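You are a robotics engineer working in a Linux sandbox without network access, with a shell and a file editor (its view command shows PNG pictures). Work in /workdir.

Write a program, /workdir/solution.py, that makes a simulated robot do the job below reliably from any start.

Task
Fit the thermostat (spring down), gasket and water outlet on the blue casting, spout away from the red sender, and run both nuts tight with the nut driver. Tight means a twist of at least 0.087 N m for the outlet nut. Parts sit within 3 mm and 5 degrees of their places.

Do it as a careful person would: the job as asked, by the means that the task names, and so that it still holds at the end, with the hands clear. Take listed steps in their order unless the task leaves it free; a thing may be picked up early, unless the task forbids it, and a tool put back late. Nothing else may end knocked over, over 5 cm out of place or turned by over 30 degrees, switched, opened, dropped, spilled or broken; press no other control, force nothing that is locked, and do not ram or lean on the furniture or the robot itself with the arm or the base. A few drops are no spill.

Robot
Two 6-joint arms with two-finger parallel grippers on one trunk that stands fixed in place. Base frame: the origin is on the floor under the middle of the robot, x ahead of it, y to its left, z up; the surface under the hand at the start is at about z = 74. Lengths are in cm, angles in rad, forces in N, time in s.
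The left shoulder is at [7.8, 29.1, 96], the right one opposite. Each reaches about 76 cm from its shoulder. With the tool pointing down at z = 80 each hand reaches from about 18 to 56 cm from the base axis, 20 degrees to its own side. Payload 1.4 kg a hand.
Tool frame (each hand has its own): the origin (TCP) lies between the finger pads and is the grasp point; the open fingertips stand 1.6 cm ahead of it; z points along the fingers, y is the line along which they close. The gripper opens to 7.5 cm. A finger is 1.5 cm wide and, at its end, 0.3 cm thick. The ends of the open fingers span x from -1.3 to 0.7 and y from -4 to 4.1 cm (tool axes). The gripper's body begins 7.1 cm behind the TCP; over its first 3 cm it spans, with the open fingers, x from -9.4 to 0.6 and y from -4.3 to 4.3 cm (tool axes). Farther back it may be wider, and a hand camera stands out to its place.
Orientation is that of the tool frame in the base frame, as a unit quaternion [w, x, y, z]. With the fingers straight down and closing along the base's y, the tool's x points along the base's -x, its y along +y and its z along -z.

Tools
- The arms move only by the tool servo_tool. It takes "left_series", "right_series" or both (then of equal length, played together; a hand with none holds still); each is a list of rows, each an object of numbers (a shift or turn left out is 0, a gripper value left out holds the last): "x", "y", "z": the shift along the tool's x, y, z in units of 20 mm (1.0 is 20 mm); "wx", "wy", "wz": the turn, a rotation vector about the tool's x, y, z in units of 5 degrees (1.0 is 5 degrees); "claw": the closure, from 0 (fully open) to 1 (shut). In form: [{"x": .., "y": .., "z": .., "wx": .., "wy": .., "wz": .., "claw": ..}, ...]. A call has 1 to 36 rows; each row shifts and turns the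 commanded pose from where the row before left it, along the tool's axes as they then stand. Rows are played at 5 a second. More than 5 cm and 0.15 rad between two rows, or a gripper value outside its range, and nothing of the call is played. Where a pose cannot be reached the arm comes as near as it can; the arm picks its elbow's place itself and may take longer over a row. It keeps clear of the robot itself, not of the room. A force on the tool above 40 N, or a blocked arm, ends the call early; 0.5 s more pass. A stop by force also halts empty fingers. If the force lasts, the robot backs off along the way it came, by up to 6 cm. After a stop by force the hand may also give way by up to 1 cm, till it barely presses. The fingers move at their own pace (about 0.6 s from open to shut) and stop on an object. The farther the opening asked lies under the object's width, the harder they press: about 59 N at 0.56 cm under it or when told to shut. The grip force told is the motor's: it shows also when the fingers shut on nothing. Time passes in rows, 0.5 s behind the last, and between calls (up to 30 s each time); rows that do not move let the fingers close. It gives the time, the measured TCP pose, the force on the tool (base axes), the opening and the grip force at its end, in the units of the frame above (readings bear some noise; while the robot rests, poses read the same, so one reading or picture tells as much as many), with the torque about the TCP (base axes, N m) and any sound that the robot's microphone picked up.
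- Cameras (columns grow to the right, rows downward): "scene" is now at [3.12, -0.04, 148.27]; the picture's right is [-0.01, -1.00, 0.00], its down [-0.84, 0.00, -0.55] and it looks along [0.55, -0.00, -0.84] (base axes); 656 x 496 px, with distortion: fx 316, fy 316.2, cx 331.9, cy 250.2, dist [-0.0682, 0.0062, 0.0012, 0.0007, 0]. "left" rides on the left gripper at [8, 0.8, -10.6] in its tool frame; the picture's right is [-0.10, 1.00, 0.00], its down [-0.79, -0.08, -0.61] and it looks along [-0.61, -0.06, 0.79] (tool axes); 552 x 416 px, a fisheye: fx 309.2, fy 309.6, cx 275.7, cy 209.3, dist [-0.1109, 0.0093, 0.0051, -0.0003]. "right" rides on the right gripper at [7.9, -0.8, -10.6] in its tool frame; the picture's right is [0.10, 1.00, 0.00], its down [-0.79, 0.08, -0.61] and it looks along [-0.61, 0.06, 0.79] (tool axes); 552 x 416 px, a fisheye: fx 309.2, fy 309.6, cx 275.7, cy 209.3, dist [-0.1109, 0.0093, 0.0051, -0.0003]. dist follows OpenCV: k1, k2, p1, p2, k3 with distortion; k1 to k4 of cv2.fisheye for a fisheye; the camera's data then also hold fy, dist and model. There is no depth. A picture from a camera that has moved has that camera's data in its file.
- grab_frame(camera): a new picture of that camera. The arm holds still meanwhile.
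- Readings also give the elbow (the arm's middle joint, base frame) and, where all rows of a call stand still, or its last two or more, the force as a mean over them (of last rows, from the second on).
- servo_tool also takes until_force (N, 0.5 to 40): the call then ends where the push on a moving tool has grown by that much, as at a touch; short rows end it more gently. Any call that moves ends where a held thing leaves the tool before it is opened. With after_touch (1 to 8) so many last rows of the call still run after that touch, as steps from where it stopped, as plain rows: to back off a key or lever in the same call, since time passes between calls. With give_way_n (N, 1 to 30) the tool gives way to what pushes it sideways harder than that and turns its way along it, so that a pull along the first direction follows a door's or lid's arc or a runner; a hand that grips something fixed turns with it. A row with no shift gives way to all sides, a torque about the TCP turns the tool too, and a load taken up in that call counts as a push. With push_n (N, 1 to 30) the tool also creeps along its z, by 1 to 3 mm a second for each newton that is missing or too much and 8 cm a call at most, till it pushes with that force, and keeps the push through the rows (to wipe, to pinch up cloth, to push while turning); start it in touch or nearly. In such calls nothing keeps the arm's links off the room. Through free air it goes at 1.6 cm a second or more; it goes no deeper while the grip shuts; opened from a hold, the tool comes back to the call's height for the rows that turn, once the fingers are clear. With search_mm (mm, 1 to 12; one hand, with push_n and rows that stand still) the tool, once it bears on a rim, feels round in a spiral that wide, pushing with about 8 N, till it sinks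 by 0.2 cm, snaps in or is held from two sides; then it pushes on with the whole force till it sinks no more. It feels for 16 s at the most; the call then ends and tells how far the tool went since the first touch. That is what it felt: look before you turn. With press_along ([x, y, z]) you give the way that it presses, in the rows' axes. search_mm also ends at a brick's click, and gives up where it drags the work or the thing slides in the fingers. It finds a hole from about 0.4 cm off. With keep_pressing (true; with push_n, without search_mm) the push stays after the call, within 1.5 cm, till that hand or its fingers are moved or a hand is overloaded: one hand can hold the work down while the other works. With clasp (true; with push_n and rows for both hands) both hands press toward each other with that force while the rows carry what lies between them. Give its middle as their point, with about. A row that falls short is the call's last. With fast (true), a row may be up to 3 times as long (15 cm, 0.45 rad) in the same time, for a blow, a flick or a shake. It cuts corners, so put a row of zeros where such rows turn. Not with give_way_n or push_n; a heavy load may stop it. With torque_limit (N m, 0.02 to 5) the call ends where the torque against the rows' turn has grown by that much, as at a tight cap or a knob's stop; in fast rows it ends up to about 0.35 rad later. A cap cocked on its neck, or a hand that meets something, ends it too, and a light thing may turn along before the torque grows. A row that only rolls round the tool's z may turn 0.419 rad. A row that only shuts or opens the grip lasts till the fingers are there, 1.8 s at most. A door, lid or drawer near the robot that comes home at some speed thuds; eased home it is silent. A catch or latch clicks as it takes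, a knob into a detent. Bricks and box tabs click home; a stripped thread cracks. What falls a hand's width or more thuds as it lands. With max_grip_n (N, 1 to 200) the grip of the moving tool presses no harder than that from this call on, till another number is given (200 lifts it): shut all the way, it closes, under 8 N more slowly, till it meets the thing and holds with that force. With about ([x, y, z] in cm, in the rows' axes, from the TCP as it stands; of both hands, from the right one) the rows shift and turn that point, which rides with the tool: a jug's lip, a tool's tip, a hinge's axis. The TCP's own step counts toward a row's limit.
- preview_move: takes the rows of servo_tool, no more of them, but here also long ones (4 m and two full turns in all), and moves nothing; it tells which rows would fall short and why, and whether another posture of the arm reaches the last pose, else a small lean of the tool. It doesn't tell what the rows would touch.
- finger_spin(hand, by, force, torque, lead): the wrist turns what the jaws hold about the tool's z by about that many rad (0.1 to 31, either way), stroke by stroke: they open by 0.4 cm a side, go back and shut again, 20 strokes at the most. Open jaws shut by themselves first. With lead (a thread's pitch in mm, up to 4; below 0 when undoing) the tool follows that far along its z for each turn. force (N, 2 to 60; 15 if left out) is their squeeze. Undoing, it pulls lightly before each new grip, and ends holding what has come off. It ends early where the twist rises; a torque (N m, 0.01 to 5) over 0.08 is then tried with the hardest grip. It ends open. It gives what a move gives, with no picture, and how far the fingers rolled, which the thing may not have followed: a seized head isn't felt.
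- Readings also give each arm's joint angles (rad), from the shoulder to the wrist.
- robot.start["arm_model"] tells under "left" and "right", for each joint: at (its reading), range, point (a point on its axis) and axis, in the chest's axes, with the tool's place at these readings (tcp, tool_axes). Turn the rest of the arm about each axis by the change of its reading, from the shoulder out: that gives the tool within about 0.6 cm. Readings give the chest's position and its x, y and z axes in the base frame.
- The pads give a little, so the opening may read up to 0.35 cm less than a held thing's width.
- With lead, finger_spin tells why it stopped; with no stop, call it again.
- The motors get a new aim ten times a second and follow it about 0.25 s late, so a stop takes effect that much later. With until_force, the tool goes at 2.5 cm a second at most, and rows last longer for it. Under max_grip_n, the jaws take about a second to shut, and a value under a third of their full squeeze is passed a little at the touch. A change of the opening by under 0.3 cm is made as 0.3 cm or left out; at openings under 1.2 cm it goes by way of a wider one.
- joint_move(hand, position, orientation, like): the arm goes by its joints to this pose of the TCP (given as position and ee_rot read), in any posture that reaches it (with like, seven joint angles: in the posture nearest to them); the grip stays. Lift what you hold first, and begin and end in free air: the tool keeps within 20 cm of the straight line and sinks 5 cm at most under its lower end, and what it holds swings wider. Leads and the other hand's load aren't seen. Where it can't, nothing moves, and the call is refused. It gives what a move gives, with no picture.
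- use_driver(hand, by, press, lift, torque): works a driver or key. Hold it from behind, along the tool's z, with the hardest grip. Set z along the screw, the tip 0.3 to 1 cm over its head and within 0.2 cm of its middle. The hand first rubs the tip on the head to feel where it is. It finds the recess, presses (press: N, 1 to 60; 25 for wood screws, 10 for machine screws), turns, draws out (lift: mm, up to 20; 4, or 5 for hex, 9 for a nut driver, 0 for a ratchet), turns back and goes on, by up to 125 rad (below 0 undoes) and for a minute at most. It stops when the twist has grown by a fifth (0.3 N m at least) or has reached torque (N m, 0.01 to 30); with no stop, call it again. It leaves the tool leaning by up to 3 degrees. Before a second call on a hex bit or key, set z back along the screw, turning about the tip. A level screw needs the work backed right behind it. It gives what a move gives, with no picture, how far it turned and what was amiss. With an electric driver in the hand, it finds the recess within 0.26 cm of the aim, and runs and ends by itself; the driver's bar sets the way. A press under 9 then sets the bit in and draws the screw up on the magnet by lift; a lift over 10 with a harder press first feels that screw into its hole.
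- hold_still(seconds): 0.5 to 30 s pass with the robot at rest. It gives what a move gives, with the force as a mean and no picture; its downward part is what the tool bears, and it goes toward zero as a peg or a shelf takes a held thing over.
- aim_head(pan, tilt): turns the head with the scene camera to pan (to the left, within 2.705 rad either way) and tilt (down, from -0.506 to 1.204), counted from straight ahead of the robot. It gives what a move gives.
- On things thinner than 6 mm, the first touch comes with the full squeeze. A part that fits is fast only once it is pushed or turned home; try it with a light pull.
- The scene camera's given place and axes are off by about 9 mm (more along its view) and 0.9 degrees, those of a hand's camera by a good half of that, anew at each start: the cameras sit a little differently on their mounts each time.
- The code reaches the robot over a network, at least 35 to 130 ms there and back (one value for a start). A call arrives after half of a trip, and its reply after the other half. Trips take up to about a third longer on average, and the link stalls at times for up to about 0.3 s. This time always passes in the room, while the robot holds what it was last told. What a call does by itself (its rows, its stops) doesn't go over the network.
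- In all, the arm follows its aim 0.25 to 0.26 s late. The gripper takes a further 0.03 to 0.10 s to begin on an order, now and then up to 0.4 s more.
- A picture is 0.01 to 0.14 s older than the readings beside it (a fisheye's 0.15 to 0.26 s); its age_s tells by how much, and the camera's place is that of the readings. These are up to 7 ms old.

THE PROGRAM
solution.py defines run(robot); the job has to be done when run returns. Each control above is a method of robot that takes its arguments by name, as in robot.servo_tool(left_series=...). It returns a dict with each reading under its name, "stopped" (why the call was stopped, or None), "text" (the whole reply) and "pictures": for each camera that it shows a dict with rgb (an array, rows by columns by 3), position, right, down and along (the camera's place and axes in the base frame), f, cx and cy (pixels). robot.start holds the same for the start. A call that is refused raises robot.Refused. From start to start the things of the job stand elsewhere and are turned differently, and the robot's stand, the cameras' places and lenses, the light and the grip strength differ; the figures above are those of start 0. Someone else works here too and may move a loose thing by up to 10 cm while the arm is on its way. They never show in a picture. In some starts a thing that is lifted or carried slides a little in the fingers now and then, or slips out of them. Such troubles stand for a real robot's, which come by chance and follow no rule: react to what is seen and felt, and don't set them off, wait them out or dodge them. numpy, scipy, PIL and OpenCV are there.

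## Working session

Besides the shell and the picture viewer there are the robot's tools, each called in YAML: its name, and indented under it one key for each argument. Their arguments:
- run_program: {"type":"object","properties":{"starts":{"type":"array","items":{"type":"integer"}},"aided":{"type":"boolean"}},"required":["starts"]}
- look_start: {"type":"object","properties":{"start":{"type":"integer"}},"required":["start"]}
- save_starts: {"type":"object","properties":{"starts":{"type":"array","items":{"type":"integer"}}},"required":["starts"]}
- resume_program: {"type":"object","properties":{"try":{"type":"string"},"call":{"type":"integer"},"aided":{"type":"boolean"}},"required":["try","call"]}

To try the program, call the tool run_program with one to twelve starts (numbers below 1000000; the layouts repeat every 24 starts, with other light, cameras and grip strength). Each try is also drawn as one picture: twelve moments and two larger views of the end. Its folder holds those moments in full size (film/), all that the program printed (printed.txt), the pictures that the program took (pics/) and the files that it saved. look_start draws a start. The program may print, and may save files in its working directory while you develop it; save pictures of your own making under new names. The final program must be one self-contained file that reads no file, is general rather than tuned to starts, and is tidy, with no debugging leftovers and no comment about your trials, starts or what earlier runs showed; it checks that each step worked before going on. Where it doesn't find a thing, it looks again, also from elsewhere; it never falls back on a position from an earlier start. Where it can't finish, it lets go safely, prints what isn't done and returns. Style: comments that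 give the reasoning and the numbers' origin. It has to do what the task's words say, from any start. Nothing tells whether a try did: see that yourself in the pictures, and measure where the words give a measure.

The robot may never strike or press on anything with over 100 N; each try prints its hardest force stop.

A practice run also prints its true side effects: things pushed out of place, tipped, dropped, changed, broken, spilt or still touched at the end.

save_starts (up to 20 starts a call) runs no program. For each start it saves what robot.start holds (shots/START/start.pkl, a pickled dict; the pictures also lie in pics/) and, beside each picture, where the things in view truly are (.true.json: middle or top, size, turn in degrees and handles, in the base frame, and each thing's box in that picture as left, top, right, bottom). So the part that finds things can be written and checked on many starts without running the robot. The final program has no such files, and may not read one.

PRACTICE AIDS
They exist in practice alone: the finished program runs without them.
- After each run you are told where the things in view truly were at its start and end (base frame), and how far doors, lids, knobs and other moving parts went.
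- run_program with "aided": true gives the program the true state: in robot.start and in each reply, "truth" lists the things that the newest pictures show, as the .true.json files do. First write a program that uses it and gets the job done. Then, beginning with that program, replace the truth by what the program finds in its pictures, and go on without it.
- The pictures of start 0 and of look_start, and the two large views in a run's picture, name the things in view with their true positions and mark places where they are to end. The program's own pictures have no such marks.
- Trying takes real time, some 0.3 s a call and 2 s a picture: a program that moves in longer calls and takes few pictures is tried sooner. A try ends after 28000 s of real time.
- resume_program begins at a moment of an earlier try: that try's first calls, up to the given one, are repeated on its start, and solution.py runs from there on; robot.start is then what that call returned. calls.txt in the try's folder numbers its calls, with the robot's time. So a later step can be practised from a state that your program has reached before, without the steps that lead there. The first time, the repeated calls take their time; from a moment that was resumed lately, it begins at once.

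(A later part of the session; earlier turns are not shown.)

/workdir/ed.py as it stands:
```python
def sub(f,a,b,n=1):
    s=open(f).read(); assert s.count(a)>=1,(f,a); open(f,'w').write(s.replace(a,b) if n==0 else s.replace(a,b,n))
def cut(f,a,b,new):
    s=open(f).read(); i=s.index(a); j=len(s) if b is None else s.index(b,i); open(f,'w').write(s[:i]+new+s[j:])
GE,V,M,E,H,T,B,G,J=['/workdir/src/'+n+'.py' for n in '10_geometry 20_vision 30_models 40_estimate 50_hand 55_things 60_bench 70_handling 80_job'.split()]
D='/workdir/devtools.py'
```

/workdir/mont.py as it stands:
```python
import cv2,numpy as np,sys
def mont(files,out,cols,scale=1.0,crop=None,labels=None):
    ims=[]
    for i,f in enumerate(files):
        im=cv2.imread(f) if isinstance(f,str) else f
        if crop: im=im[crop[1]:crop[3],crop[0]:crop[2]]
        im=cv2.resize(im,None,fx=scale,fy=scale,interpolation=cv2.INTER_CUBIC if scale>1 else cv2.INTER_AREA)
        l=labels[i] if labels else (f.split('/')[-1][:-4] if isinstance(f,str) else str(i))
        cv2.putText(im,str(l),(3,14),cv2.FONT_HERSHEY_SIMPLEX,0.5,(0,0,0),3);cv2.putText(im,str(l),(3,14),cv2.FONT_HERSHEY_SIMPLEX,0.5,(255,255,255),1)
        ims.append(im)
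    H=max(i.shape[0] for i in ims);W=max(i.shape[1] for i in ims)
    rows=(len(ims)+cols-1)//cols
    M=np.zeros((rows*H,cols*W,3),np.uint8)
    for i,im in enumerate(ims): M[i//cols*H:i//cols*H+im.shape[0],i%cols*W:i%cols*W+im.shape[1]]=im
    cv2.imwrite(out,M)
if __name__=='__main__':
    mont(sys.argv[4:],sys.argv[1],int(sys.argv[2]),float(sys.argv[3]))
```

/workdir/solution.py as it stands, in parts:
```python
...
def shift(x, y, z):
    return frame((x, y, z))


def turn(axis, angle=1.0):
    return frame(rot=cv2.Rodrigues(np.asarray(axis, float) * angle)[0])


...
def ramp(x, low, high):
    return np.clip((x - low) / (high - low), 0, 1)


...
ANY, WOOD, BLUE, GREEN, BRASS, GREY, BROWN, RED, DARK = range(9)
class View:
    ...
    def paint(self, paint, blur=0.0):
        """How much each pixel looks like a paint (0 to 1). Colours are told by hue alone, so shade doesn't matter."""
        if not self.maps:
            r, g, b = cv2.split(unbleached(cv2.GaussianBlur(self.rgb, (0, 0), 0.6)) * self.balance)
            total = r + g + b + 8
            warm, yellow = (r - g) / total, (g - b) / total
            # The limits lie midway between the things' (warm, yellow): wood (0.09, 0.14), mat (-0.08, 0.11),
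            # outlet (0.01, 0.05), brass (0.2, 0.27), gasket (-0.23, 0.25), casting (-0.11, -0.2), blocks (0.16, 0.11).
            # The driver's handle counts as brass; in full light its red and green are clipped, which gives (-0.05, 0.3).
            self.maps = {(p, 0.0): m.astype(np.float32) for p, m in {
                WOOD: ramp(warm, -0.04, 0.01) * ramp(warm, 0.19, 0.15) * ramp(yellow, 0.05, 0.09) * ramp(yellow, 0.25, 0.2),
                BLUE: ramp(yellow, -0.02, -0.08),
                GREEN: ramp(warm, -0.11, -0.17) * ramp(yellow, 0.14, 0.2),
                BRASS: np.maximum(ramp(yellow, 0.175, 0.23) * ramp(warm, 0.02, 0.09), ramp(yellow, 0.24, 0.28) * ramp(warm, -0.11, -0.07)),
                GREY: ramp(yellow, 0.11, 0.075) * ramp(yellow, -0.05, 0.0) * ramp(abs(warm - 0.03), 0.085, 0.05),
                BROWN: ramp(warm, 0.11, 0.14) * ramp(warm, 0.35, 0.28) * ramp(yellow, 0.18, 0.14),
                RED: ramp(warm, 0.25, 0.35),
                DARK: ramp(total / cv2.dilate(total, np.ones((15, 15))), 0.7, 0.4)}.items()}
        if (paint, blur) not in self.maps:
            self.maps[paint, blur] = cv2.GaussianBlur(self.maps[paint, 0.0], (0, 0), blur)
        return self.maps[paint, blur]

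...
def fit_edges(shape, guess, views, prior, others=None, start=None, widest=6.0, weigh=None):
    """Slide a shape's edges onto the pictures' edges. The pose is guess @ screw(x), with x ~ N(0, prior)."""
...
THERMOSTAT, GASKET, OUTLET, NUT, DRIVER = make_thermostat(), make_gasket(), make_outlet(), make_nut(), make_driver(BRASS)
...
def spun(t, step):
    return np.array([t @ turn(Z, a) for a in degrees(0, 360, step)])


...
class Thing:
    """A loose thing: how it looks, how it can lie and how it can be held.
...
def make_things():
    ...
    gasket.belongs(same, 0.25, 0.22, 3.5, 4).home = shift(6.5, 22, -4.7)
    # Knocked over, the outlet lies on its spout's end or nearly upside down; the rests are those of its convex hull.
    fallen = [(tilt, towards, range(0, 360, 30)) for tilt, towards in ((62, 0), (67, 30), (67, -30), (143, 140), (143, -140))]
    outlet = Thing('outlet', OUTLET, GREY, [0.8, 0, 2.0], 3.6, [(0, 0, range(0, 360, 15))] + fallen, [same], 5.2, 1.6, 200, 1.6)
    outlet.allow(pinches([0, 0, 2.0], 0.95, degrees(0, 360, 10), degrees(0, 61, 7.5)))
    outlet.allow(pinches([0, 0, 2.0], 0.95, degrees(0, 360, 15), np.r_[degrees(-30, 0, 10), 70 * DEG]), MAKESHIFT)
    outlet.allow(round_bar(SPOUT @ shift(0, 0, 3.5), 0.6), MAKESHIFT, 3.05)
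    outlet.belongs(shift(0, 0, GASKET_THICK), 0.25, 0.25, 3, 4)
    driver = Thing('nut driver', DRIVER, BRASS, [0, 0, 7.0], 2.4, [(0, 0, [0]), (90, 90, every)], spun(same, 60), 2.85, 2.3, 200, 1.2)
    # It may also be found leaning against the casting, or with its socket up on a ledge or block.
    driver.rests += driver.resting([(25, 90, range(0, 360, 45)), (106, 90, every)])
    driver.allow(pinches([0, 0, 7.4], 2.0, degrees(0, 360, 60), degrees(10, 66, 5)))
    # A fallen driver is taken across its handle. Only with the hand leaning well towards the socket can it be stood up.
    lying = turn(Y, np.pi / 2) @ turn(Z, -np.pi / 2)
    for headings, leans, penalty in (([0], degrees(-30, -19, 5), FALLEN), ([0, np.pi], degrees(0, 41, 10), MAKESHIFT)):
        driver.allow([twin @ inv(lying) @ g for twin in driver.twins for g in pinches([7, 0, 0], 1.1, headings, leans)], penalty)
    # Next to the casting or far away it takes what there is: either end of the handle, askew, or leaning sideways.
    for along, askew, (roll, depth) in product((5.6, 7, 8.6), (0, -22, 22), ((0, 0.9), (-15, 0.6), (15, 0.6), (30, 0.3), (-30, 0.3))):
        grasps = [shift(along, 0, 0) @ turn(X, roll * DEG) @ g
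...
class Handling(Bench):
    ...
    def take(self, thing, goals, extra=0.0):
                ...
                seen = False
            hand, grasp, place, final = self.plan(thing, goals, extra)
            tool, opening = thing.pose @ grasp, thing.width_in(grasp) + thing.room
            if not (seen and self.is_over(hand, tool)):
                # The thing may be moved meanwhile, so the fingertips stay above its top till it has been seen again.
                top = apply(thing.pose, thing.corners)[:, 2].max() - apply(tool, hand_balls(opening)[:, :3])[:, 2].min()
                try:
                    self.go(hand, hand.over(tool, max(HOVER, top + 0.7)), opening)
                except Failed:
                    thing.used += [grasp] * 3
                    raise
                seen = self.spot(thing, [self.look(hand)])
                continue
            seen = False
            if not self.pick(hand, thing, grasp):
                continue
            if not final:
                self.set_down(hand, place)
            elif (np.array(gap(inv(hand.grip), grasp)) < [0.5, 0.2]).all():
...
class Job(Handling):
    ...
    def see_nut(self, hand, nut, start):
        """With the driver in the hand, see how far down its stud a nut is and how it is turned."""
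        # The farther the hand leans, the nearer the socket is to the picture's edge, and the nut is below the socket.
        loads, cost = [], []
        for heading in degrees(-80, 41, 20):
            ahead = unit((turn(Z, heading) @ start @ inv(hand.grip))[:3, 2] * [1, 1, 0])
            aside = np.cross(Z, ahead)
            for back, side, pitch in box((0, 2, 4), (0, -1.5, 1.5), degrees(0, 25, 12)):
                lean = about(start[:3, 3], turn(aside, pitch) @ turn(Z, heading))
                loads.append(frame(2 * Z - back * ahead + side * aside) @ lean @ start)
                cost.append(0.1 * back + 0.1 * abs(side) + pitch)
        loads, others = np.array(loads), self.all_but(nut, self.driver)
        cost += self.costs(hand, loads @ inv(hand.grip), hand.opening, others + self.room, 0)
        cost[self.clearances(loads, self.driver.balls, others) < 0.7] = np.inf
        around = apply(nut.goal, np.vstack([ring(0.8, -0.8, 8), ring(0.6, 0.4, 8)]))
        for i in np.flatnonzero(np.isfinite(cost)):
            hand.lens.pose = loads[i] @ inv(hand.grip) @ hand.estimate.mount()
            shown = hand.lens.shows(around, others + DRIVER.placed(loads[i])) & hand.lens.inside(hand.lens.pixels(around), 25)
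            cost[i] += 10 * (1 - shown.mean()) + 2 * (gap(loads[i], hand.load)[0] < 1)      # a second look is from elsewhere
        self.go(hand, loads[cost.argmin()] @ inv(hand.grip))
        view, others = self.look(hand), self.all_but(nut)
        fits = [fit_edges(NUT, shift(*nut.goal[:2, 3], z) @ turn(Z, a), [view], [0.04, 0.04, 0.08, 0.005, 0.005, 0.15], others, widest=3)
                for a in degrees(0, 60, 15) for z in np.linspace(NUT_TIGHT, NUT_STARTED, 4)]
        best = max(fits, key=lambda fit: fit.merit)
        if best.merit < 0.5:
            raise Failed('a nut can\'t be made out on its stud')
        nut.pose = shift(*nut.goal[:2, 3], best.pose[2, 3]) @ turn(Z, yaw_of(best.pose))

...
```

```bash
cd /workdir && cat > e2.py <<'E'
from ed import *
sub(V,"""                BRASS: np.maximum(ramp(yellow, 0.175, 0.23) * ramp(warm, 0.02, 0.09), ramp(yellow, 0.24, 0.28) * ramp(warm, -0.11, -0.07)),
""","""                BRASS: np.maximum(ramp(yellow, 0.175, 0.23) * ramp(warm, 0.02, 0.09),
                                  ramp(yellow, 0.24, 0.28) * ramp(warm, -0.11, -0.07)),
""")
sub(T,"""    driver = Thing('nut driver', DRIVER, BRASS, [0, 0, 7.0], 2.4, [(0, 0, [0]), (90, 90, every)], spun(same, 60), 2.85, 2.3, 200, 1.2)
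""","""    driver = Thing('nut driver', DRIVER, BRASS, [0, 0, 7.0], 2.4, [(0, 0, [0]), (90, 90, every)],
                   spun(same, 60), 2.85, 2.3, 200, 1.2)
""")
sub(J,"""        fits = [fit_edges(NUT, shift(*nut.goal[:2, 3], z) @ turn(Z, a), [view], [0.04, 0.04, 0.08, 0.005, 0.005, 0.15], others, widest=3)
""","""        prior = [0.04, 0.04, 0.08, 0.005, 0.005, 0.15]
        fits = [fit_edges(NUT, shift(*nut.goal[:2, 3], z) @ turn(Z, a), [view], prior, others, widest=3)
""")
sub(G,"""                except Failed:
                    thing.used += [grasp] * 3
""","""                except Failed:
                    thing.used += [grasp] * 3      # so that another grasp gets the next turn
""")
E
python e2.py; awk 'length>132 {print FILENAME": "FNR": "length}' src/*.py; cat src/*.py > solution.py
cat > chk.py <<'E'
import ast,builtins,symtable,re
src=open('solution.py').read()
ns={}; exec(compile(src,'solution.py','exec'),ns)
def walk(t):
    for s in t.get_symbols():
        if s.is_global() and s.is_referenced() and s.get_name() not in ns and not hasattr(builtins,s.get_name()): print('undefined',s.get_name(),t.get_name())
    for c in t.get_children(): walk(c)
walk(symtable.symtable(src,'s','exec'))
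tree=ast.parse(src)
names={n.name for n in ast.walk(tree) if isinstance(n,(ast.FunctionDef,ast.ClassDef))}|{k for k in ns if k.isupper()}
for n in sorted(names):
    if len(re.findall(r'\b'+n+r'\b',src))<2 and not n.startswith('__') and n!='run': print('unused',n)
print('open(' in src, 'truth' in src, len(src.splitlines()))
E
python chk.py; rm -rf src_072; cp -r src src_072; md5sum solution.py
```

```text
src/20_vision.py: 54: 133
src/40_estimate.py: 18: 133
src/55_things.py: 160: 137
src/55_things.py: 181: 134
src/70_handling.py: 262: 133
src/80_job.py: 139: 133
False False 2130
7ecdf5e6599c3b5a74665c10508032ec  solution.py
```

run_program:
  starts: [146,159,160,161,162,163,164,165,166,167,168,169]

```text
start 146: the program ran to its end; ended at 1146 s after 406 calls; force stops 0; side effects: none; picture: runs/072_start146/film.png
truly, at the start (base frame, cm): brass wax thermostat middle [35.2, -0.1, 75.8], turned 169.0 degrees; outlet gasket middle [56.0, 24.0, 76.4], turned -90.0 degrees; water outlet middle [59.9, -16.4, 79.2], turned -99.0 degrees; outlet nut middle [37.6, 5.0, 74.4], turned 54.0 degrees; outlet nut middle [40.8, -15.0, 75.9], turned 28.0 degrees; water jacket casting middle [48.7, 3.0, 79.0], turned -90.0 degrees; thermostat parts board middle [54.5, 2.0, 76.2], turned -90.0 degrees; stubby nut driver middle [46.0, -27.0, 80.4], turned -90.0 degrees
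truly, at the end (base frame, cm): outlet gasket middle [49.5, 2.0, 81.1], turned -91.0 degrees; water outlet middle [50.9, 1.9, 84.9], turned -90.0 degrees; outlet nut middle [49.6, 6.6, 82.3], turned -42.0 degrees; outlet nut middle [49.5, -2.6, 82.3], turned 36.0 degrees; stubby nut driver middle [46.0, -27.0, 80.4], turned -148.0 degrees
Trying again, since the left arm was stopped: stopped in row 11 (left hand): the held thing left the tool; the commanded pose is now the measured one.
The thermostat, gasket and outlet are fitted, both nuts are tight, and the nut driver is in its holder.

start 159: the program ran to its end; ended at 1215 s after 417 calls; force stops 0; side effects: none; picture: runs/072_start159/film.png
truly, at the start (base frame, cm): brass wax thermostat middle [43.3, 31.3, 77.3], turned -140.0 degrees; outlet gasket middle [56.0, 29.0, 76.4], turned -90.0 degrees; water outlet middle [61.0, -10.5, 79.2], turned 116.0 degrees; outlet nut middle [37.7, -17.9, 74.4], turned -141.0 degrees; outlet nut middle [47.6, -16.7, 75.9], turned -54.0 degrees; stubby nut driver middle [46.0, -22.0, 80.4], turned -90.0 degrees; water jacket casting middle [48.7, 8.0, 79.0], turned -90.0 degrees; thermostat parts board middle [54.5, 7.0, 76.2], turned -90.0 degrees
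truly, at the end (base frame, cm): outlet gasket middle [49.5, 7.0, 81.1], turned -91.0 degrees; water outlet middle [50.8, 7.0, 84.9], turned -91.0 degrees; outlet nut middle [49.5, 2.4, 82.3], turned -24.0 degrees; stubby nut driver middle [46.1, -22.0, 80.4], turned -138.0 degrees
The thermostat, gasket and outlet are fitted, both nuts are tight, and the nut driver is in its holder.

start 160: the program ran to its end; ended at 1142 s after 400 calls; force stops 0; side effects: none; picture: runs/072_start160/film.png
truly, at the start (base frame, cm): brass wax thermostat middle [35.0, 0.3, 75.8], turned -89.0 degrees; outlet gasket middle [56.0, 19.0, 76.4], turned -90.0 degrees; water outlet middle [62.5, -10.4, 79.2], turned -81.0 degrees; outlet nut middle [37.7, -19.1, 74.4], turned -133.0 degrees; outlet nut middle [44.6, -16.0, 75.9], turned 104.0 degrees; stubby nut driver middle [46.0, -32.0, 80.4], turned -90.0 degrees; water jacket casting middle [48.6, -2.0, 79.0], turned -90.0 degrees; thermostat parts board middle [54.5, -3.0, 76.2], turned -90.0 degrees
truly, at the end (base frame, cm): brass wax thermostat middle [49.6, -3.0, 80.1], turned -113.0 degrees; outlet gasket middle [49.6, -2.9, 81.1], turned -90.0 degrees; water outlet middle [50.9, -3.0, 84.9], turned -90.0 degrees; outlet nut middle [49.6, 1.6, 82.3], turned -133.0 degrees; outlet nut middle [49.6, -7.6, 82.3], turned 66.0 degrees; stubby nut driver middle [46.0, -32.0, 80.4], turned -148.0 degrees
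The thermostat, gasket and outlet are fitted, both nuts are tight, and the nut driver is in its holder.

start 161: the program ran to its end; ended at 1247 s after 454 calls; force stops 0; side effects: none; picture: runs/072_start161/film.png
truly, at the start (base frame, cm): brass wax thermostat middle [46.9, 21.3, 77.3], turned 104.0 degrees; outlet gasket middle [56.0, 19.0, 76.4], turned -90.0 degrees; water outlet middle [57.8, -23.3, 79.2], turned 144.0 degrees; outlet nut middle [36.0, -24.3, 74.4], turned 104.0 degrees; outlet nut middle [38.6, -2.9, 74.4], turned -25.0 degrees; stubby nut driver middle [46.0, -32.0, 80.4], turned -90.0 degrees
truly, at the end (base frame, cm): outlet gasket middle [49.4, -3.0, 81.1], turned -90.0 degrees; water outlet middle [50.8, -3.0, 84.9], turned -90.0 degrees; outlet nut middle [49.5, -7.6, 82.3], turned 96.0 degrees; outlet nut middle [49.5, 1.6, 82.3], turned -13.0 degrees; stubby nut driver middle [46.0, -32.0, 80.4], turned -88.0 degrees
The thermostat, gasket and outlet are fitted, both nuts are tight, and the nut driver is in its holder.

start 162: the program ran to its end; ended at 1251 s after 449 calls; force stops 0; side effects: none; picture: runs/072_start162/film.png
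truly, at the start (base frame, cm): brass wax thermostat middle [35.9, -10.9, 75.9], turned -135.0 degrees; outlet gasket middle [56.0, 24.0, 76.4], turned -90.0 degrees; water outlet middle [61.8, -0.4, 79.2], turned -72.0 degrees; outlet nut middle [44.0, -17.4, 75.9], turned 82.0 degrees; outlet nut middle [42.7, -21.2, 75.9], turned 94.0 degrees; stubby nut driver middle [46.0, -27.0, 80.4], turned -90.0 degrees; water jacket casting middle [48.7, 3.0, 79.0], turned -90.0 degrees; thermostat parts board middle [54.5, 2.0, 76.2], turned -90.0 degrees
truly, at the end (base frame, cm): outlet gasket middle [49.3, 2.1, 81.1], turned -90.0 degrees; water outlet middle [50.7, 2.2, 84.9], turned -90.0 degrees; outlet nut middle [49.4, 6.7, 82.3], turned 79.0 degrees; outlet nut middle [49.4, -2.5, 82.3], turned 95.0 degrees; stubby nut driver middle [45.9, -26.9, 80.4], turned -148.0 degrees
Trying again, since a nut does not catch on its stud.
The thermostat, gasket and outlet are fitted, both nuts are tight, and the nut driver is in its holder.

start 163: the program ran to its end; ended at 1209 s after 419 calls; force stops 0; side effects: none; picture: runs/072_start163/film.png
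truly, at the start (base frame, cm): brass wax thermostat middle [35.1, 11.0, 75.8], turned 113.0 degrees; outlet gasket middle [56.0, 29.0, 76.4], turned -90.0 degrees; water outlet middle [56.5, -15.7, 79.2], turned 40.0 degrees; outlet nut middle [38.4, 22.6, 74.4], turned -70.0 degrees; outlet nut middle [46.2, -16.5, 75.9], turned -25.0 degrees; water jacket casting middle [48.7, 8.0, 79.0], turned -90.0 degrees; stubby nut driver middle [46.0, -22.0, 80.4], turned -90.0 degrees; thermostat parts board middle [54.5, 7.0, 76.2], turned -90.0 degrees
truly, at the end (base frame, cm): outlet gasket middle [49.5, 7.0, 81.1], turned -90.0 degrees; water outlet middle [50.8, 7.0, 84.9], turned -91.0 degrees; outlet nut middle [49.5, 2.4, 82.3], turned 38.0 degrees; stubby nut driver middle [46.0, -22.0, 80.4], turned -139.0 degrees
The thermostat, gasket and outlet are fitted, both nuts are tight, and the nut driver is in its holder.

start 164: the program ran to its end; ended at 1401 s after 529 calls; force stops 0; side effects: none; picture: runs/072_start164/film.png
truly, at the start (base frame, cm): brass wax thermostat middle [36.6, 10.5, 75.8], turned 115.0 degrees; outlet gasket middle [56.0, 19.0, 76.4], turned -90.0 degrees; water outlet middle [53.6, -19.7, 79.2], turned 73.0 degrees; outlet nut middle [44.7, -14.3, 75.9], turned -132.0 degrees; outlet nut middle [39.0, -1.2, 74.5], turned 91.0 degrees; stubby nut driver middle [46.0, -32.0, 80.4], turned -90.0 degrees; water jacket casting middle [48.6, -2.0, 79.0], turned -90.0 degrees; thermostat parts board middle [54.5, -3.0, 76.2], turned -90.0 degrees
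truly, at the end (base frame, cm): outlet gasket middle [49.5, -3.1, 81.1], turned -90.0 degrees; water outlet middle [50.8, -3.0, 84.9], turned -90.0 degrees; outlet nut middle [49.5, -7.6, 82.3], turned -171.0 degrees; outlet nut middle [49.6, 1.6, 82.3], turned 35.0 degrees; stubby nut driver middle [46.0, -32.1, 80.4], turned -158.0 degrees
Trying again, since the right arm was stopped: stopped in row 8 (right hand): the held thing left the tool; the commanded pose is now the measured one.
Trying again, since the left arm was stopped: stopped in row 5 (left hand): the held thing left the tool; the commanded pose is now the measured one.
Trying again, since the nut has slid in the fingers.
The thermostat, gasket and outlet are fitted, both nuts are tight, and the nut driver is in its holder.

start 165: the program ran to its end; ended at 1266 s after 452 calls; force stops 0; side effects: none; picture: runs/072_start165/film.png
truly, at the start (base frame, cm): brass wax thermostat middle [35.1, 2.9, 75.8], turned 165.0 degrees; outlet gasket middle [56.0, 24.0, 76.4], turned -90.0 degrees; water outlet middle [61.1, -14.3, 79.2], turned -105.0 degrees; outlet nut middle [36.0, 10.2, 74.4], turned -161.0 degrees; outlet nut middle [39.0, 12.8, 74.5], turned 90.0 degrees; water jacket casting middle [48.7, 3.0, 79.0], turned -90.0 degrees; stubby nut driver middle [46.0, -27.0, 80.4], turned -90.0 degrees; thermostat parts board middle [54.5, 2.0, 76.2], turned -90.0 degrees
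truly, at the end (base frame, cm): outlet gasket middle [49.5, 2.0, 81.1], turned -90.0 degrees; water outlet middle [50.8, 2.0, 84.9], turned -90.0 degrees; outlet nut middle [49.5, 6.6, 82.3], turned 155.0 degrees; outlet nut middle [49.5, -2.6, 82.3], turned 96.0 degrees; stubby nut driver middle [46.0, -27.0, 80.4], turned -27.0 degrees
The thermostat, gasket and outlet are fitted, both nuts are tight, and the nut driver is in its holder.

start 166: the program ran to its end; ended at 1167 s after 420 calls; force stops 0; side effects: none; picture: runs/072_start166/film.png
truly, at the start (base frame, cm): brass wax thermostat middle [37.1, -0.6, 75.8], turned 88.0 degrees; outlet gasket middle [56.0, 14.0, 76.4], turned -90.0 degrees; water outlet middle [62.9, -23.3, 79.2], turned -21.0 degrees; outlet nut middle [35.3, -6.5, 74.4], turned 98.0 degrees; outlet nut middle [40.9, -9.8, 75.9], turned -136.0 degrees; stubby nut driver middle [46.0, -37.0, 80.4], turned -90.0 degrees; water jacket casting middle [48.6, -7.0, 79.0], turned -90.0 degrees; thermostat parts board middle [54.5, -8.0, 76.2], turned -90.0 degrees
truly, at the end (base frame, cm): outlet gasket middle [49.6, -8.0, 81.1], turned -91.0 degrees; water outlet middle [50.8, -8.0, 84.9], turned -90.0 degrees; outlet nut middle [49.5, -3.4, 82.3], turned 36.0 degrees; outlet nut middle [49.5, -12.6, 82.3], turned -155.0 degrees; stubby nut driver middle [46.0, -37.0, 80.4], turned -158.0 degrees
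Trying again, since the thermostat does not go into its place.
The thermostat, gasket and outlet are fitted, both nuts are tight, and the nut driver is in its holder.

start 167: the program ran to its end; ended at 1244 s after 453 calls; force stops 0; side effects: none; picture: runs/072_start167/film.png
truly, at the start (base frame, cm): brass wax thermostat middle [41.4, 20.6, 77.4], turned -113.0 degrees; outlet gasket middle [56.0, 24.0, 76.4], turned -90.0 degrees; water outlet middle [58.0, -17.7, 79.2], turned 127.0 degrees; outlet nut middle [39.6, 0.3, 75.9], turned 37.0 degrees; outlet nut middle [38.7, -3.5, 74.4], turned -23.0 degrees; stubby nut driver middle [46.0, -27.0, 80.4], turned -90.0 degrees; water jacket casting middle [48.7, 3.0, 79.0], turned -90.0 degrees; thermostat parts board middle [54.5, 2.0, 76.2], turned -90.0 degrees
truly, at the end (base frame, cm): outlet gasket middle [49.6, 2.0, 81.1], turned -90.0 degrees; water outlet middle [50.8, 2.1, 84.9], turned -90.0 degrees; outlet nut middle [49.5, -2.6, 82.3], turned -37.0 degrees; outlet nut middle [49.5, 6.6, 82.3], turned 47.0 degrees; stubby nut driver middle [45.9, -27.0, 80.4], turned -109.0 degrees
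The thermostat, gasket and outlet are fitted, both nuts are tight, and the nut driver is in its holder.

start 168: the program ran to its end; ended at 1298 s after 461 calls; force stops 0; side effects: none; picture: runs/072_start168/film.png
truly, at the start (base frame, cm): brass wax thermostat middle [42.0, 14.5, 75.8], turned -161.0 degrees; outlet gasket middle [61.0, 34.0, 76.4], turned -90.0 degrees; water outlet middle [61.4, -8.0, 79.2], turned -90.0 degrees; outlet nut middle [42.5, -4.1, 74.4], turned -63.0 degrees; outlet nut middle [46.8, -15.0, 75.9], turned 66.0 degrees; stubby nut driver middle [51.0, -17.0, 80.4], turned -90.0 degrees; water jacket casting middle [53.7, 13.0, 79.0], turned -90.0 degrees; thermostat parts board middle [59.5, 12.0, 76.2], turned -90.0 degrees
truly, at the end (base frame, cm): outlet gasket middle [54.5, 11.9, 81.1], turned -90.0 degrees; water outlet middle [55.7, 12.0, 84.9], turned -90.0 degrees; outlet nut middle [54.5, 16.6, 82.3], turned -73.0 degrees; outlet nut middle [54.4, 7.4, 82.3], turned 19.0 degrees; stubby nut driver middle [50.9, -17.0, 80.4], turned -137.0 degrees
Trying again, since the left arm was stopped: stopped in row 3 (left hand): the held thing left the tool; the commanded pose is now the measured one.
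Trying again, since a nut does not catch on its stud.
The thermostat, gasket and outlet are fitted, both nuts are tight, and the nut driver is in its holder.

start 169: the program ran to its end; ended at 1149 s after 406 calls; force stops 0; side effects: none; picture: runs/072_start169/film.png
truly, at the start (base frame, cm): brass wax thermostat middle [35.1, -0.3, 75.9], turned -2.0 degrees; outlet gasket middle [56.0, 24.0, 76.4], turned -90.0 degrees; water outlet middle [62.8, 5.7, 79.2], turned -14.0 degrees; outlet nut middle [37.5, -21.1, 74.4], turned -41.0 degrees; outlet nut middle [40.3, -24.9, 75.9], turned -156.0 degrees; stubby nut driver middle [46.0, -27.0, 80.4], turned -90.0 degrees; water jacket casting middle [48.7, 3.0, 79.0], turned -90.0 degrees; thermostat parts board middle [54.5, 2.0, 76.2], turned -90.0 degrees
truly, at the end (base frame, cm): outlet gasket middle [49.6, 2.0, 81.1], turned -90.0 degrees; water outlet middle [50.8, 2.1, 84.9], turned -90.0 degrees; outlet nut middle [49.5, 6.6, 82.3], turned -38.0 degrees; outlet nut middle [49.4, -2.6, 82.3], turned -135.0 degrees; stubby nut driver middle [46.0, -27.1, 80.4], turned -148.0 degrees
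The thermostat, gasket and outlet are fitted, both nuts are tight, and the nut driver is in its holder.
```

```bash
cd /workdir && cat t_v.py; cat t_v3.py; ls runs/072_start159 runs/072_start159/film; cat runs/072_start159/printed.txt | head
```

```text
import sys,glob,os,cv2
from mont import mont
ims=[];labs=[]
for s in sys.argv[1:]:
    R=glob.glob('runs/%s'%s)[0]
    calls=[(int(l.split()[0]),float(l.split()[1])) for l in open(R+'/calls.txt') if 'grab_frame' in l]
    files=[f for f in sorted(glob.glob(R+'/pics/*.png'),key=lambda s:int(os.path.basename(s).split('_')[0])) if '/000_' not in f]
    long=[i for i in range(1,len(calls)) if calls[i][1]-calls[i-1][1]>150]
    print(s,len(calls),len(files),[(calls[i],os.path.basename(files[i])) for i in long])
    for i in long:
        for k in (2,):
            ims.append(cv2.imread(files[i+k])[::-1,::-1][150:416,100:450].copy()); labs.append('%s call %d'%(s[-3:],calls[i+k][0]))
mont([ims[i] for i in list(range(0,len(ims),2))+list(range(1,len(ims),2))],'m.png',len(ims)//2,1.5,labels=labs[::2]+labs[1::2])
import sys,glob,os,cv2
from mont import mont
R='runs/'+sys.argv[1]; a,b=int(sys.argv[2]),int(sys.argv[3])
calls=[(int(l.split()[0]),float(l.split()[1])) for l in open(R+'/calls.txt') if 'grab_frame' in l]
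files=[f for f in sorted(glob.glob(R+'/pics/*.png'),key=lambda s:int(os.path.basename(s).split('_')[0])) if '/000_' not in f]
sel=[(c,f) for c,f in zip(calls,files) if a<=c[0]<=b]
print([c[0] for c in calls])
mont([cv2.imread(f)[::-1,::-1][60:416,60:500].copy() for c,f in sel],'m.png',5,0.8,labels=['%d %s'%(c[0],f.split('_')[-1][0]) for c,f in sel])
runs/072_start159:
calls.txt
film
film.png
pics
printed.txt
solution.py

runs/072_start159/film:
00_0s.png
01_56s.png
02_82s.png
03_127s.png
04_204s.png
05_294s.png
06_370s.png
07_514s.png
08_725s.png
09_959s.png
10_1067s.png
11_1215s.png
The thermostat, gasket and outlet are fitted, both nuts are tight, and the nut driver is in its holder.
```

View /workdir/runs/072_start159/film.png

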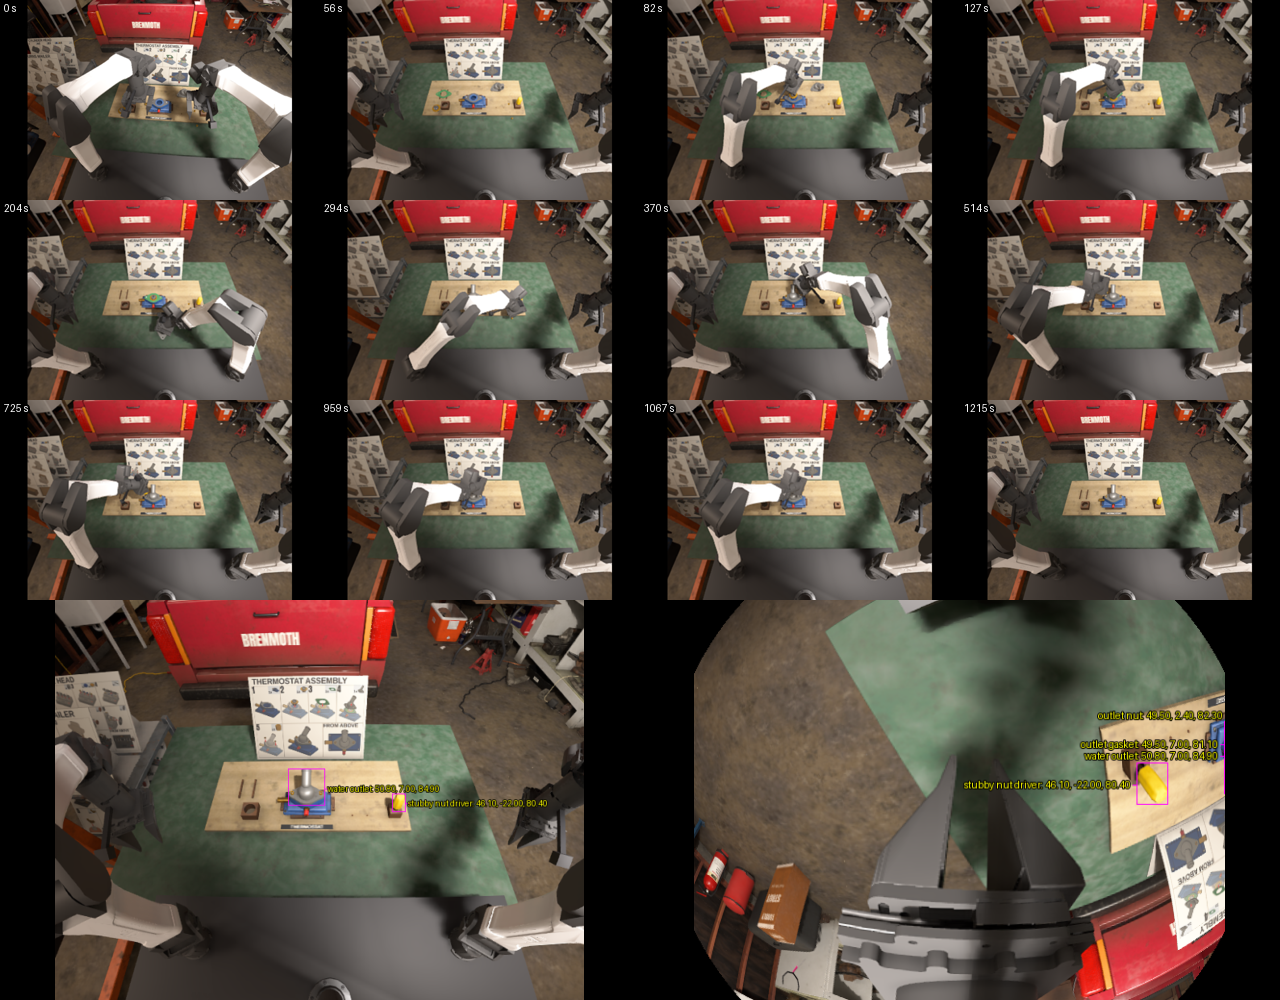

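```bash
cd /workdir && python t_v.py 072_start159 072_start163 072_start164 && cp m.png m1.png
cat > t_v4.py <<'E'
import sys,glob,os,cv2,json,numpy as np
from mont import mont
ims=[];labs=[]
for R in sorted(glob.glob('runs/%s_*'%sys.argv[1])):
    calls=[(int(l.split()[0]),float(l.split()[1])) for l in open(R+'/calls.txt') if 'grab_frame' in l]
    files=[f for f in sorted(glob.glob(R+'/pics/*.png'),key=lambda s:int(os.path.basename(s).split('_')[0])) if '/000_' not in f]
    # last picture with a ring of green near the middle of the picture and brass within it
    best=None
    for c,f in zip(calls,files):
        if 'scene' in f or c[0]<55 or c[0]>170: continue
        im=cv2.imread(f).astype(np.float32); b,g,r=cv2.split(im); t=b+g+r+8
        green=((r-g)/t<-.12)&((g-b)/t>.15); blue=((g-b)/t<-.08)
        if green.sum()>1500 and blue.sum()>1500:
            gy,gx=np.nonzero(green); by,bx=np.nonzero(blue)
            if np.hypot(np.median(gx)-np.median(bx),np.median(gy)-np.median(by))<70: best=(c,f,int(np.median(gx)),int(np.median(gy))); 
            if best and best[0]==c and c[0]>70: break
    if best:
        c,f,x,y=best; im=cv2.copyMakeBorder(cv2.imread(f),130,130,130,130,0)[y:y+260,x:x+260][::-1,::-1].copy()
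        ims.append(im); labs.append('%s call %d'%(R[-3:],c[0]))
    else: print('none',R)
mont(ims,'m2.png',4,1.15,labels=labs)
E
python t_v4.py 072
```

```text
072_start159 72 72 [((292, 797.1), '336_left.png'), ((394, 1159.4), '445_left.png')]
072_start163 71 71 [((294, 792.2), '339_left.png'), ((396, 1152.8), '448_left.png')]
072_start164 100 100 [((404, 989.4), '455_right.png'), ((507, 1352.7), '563_right.png')]
```

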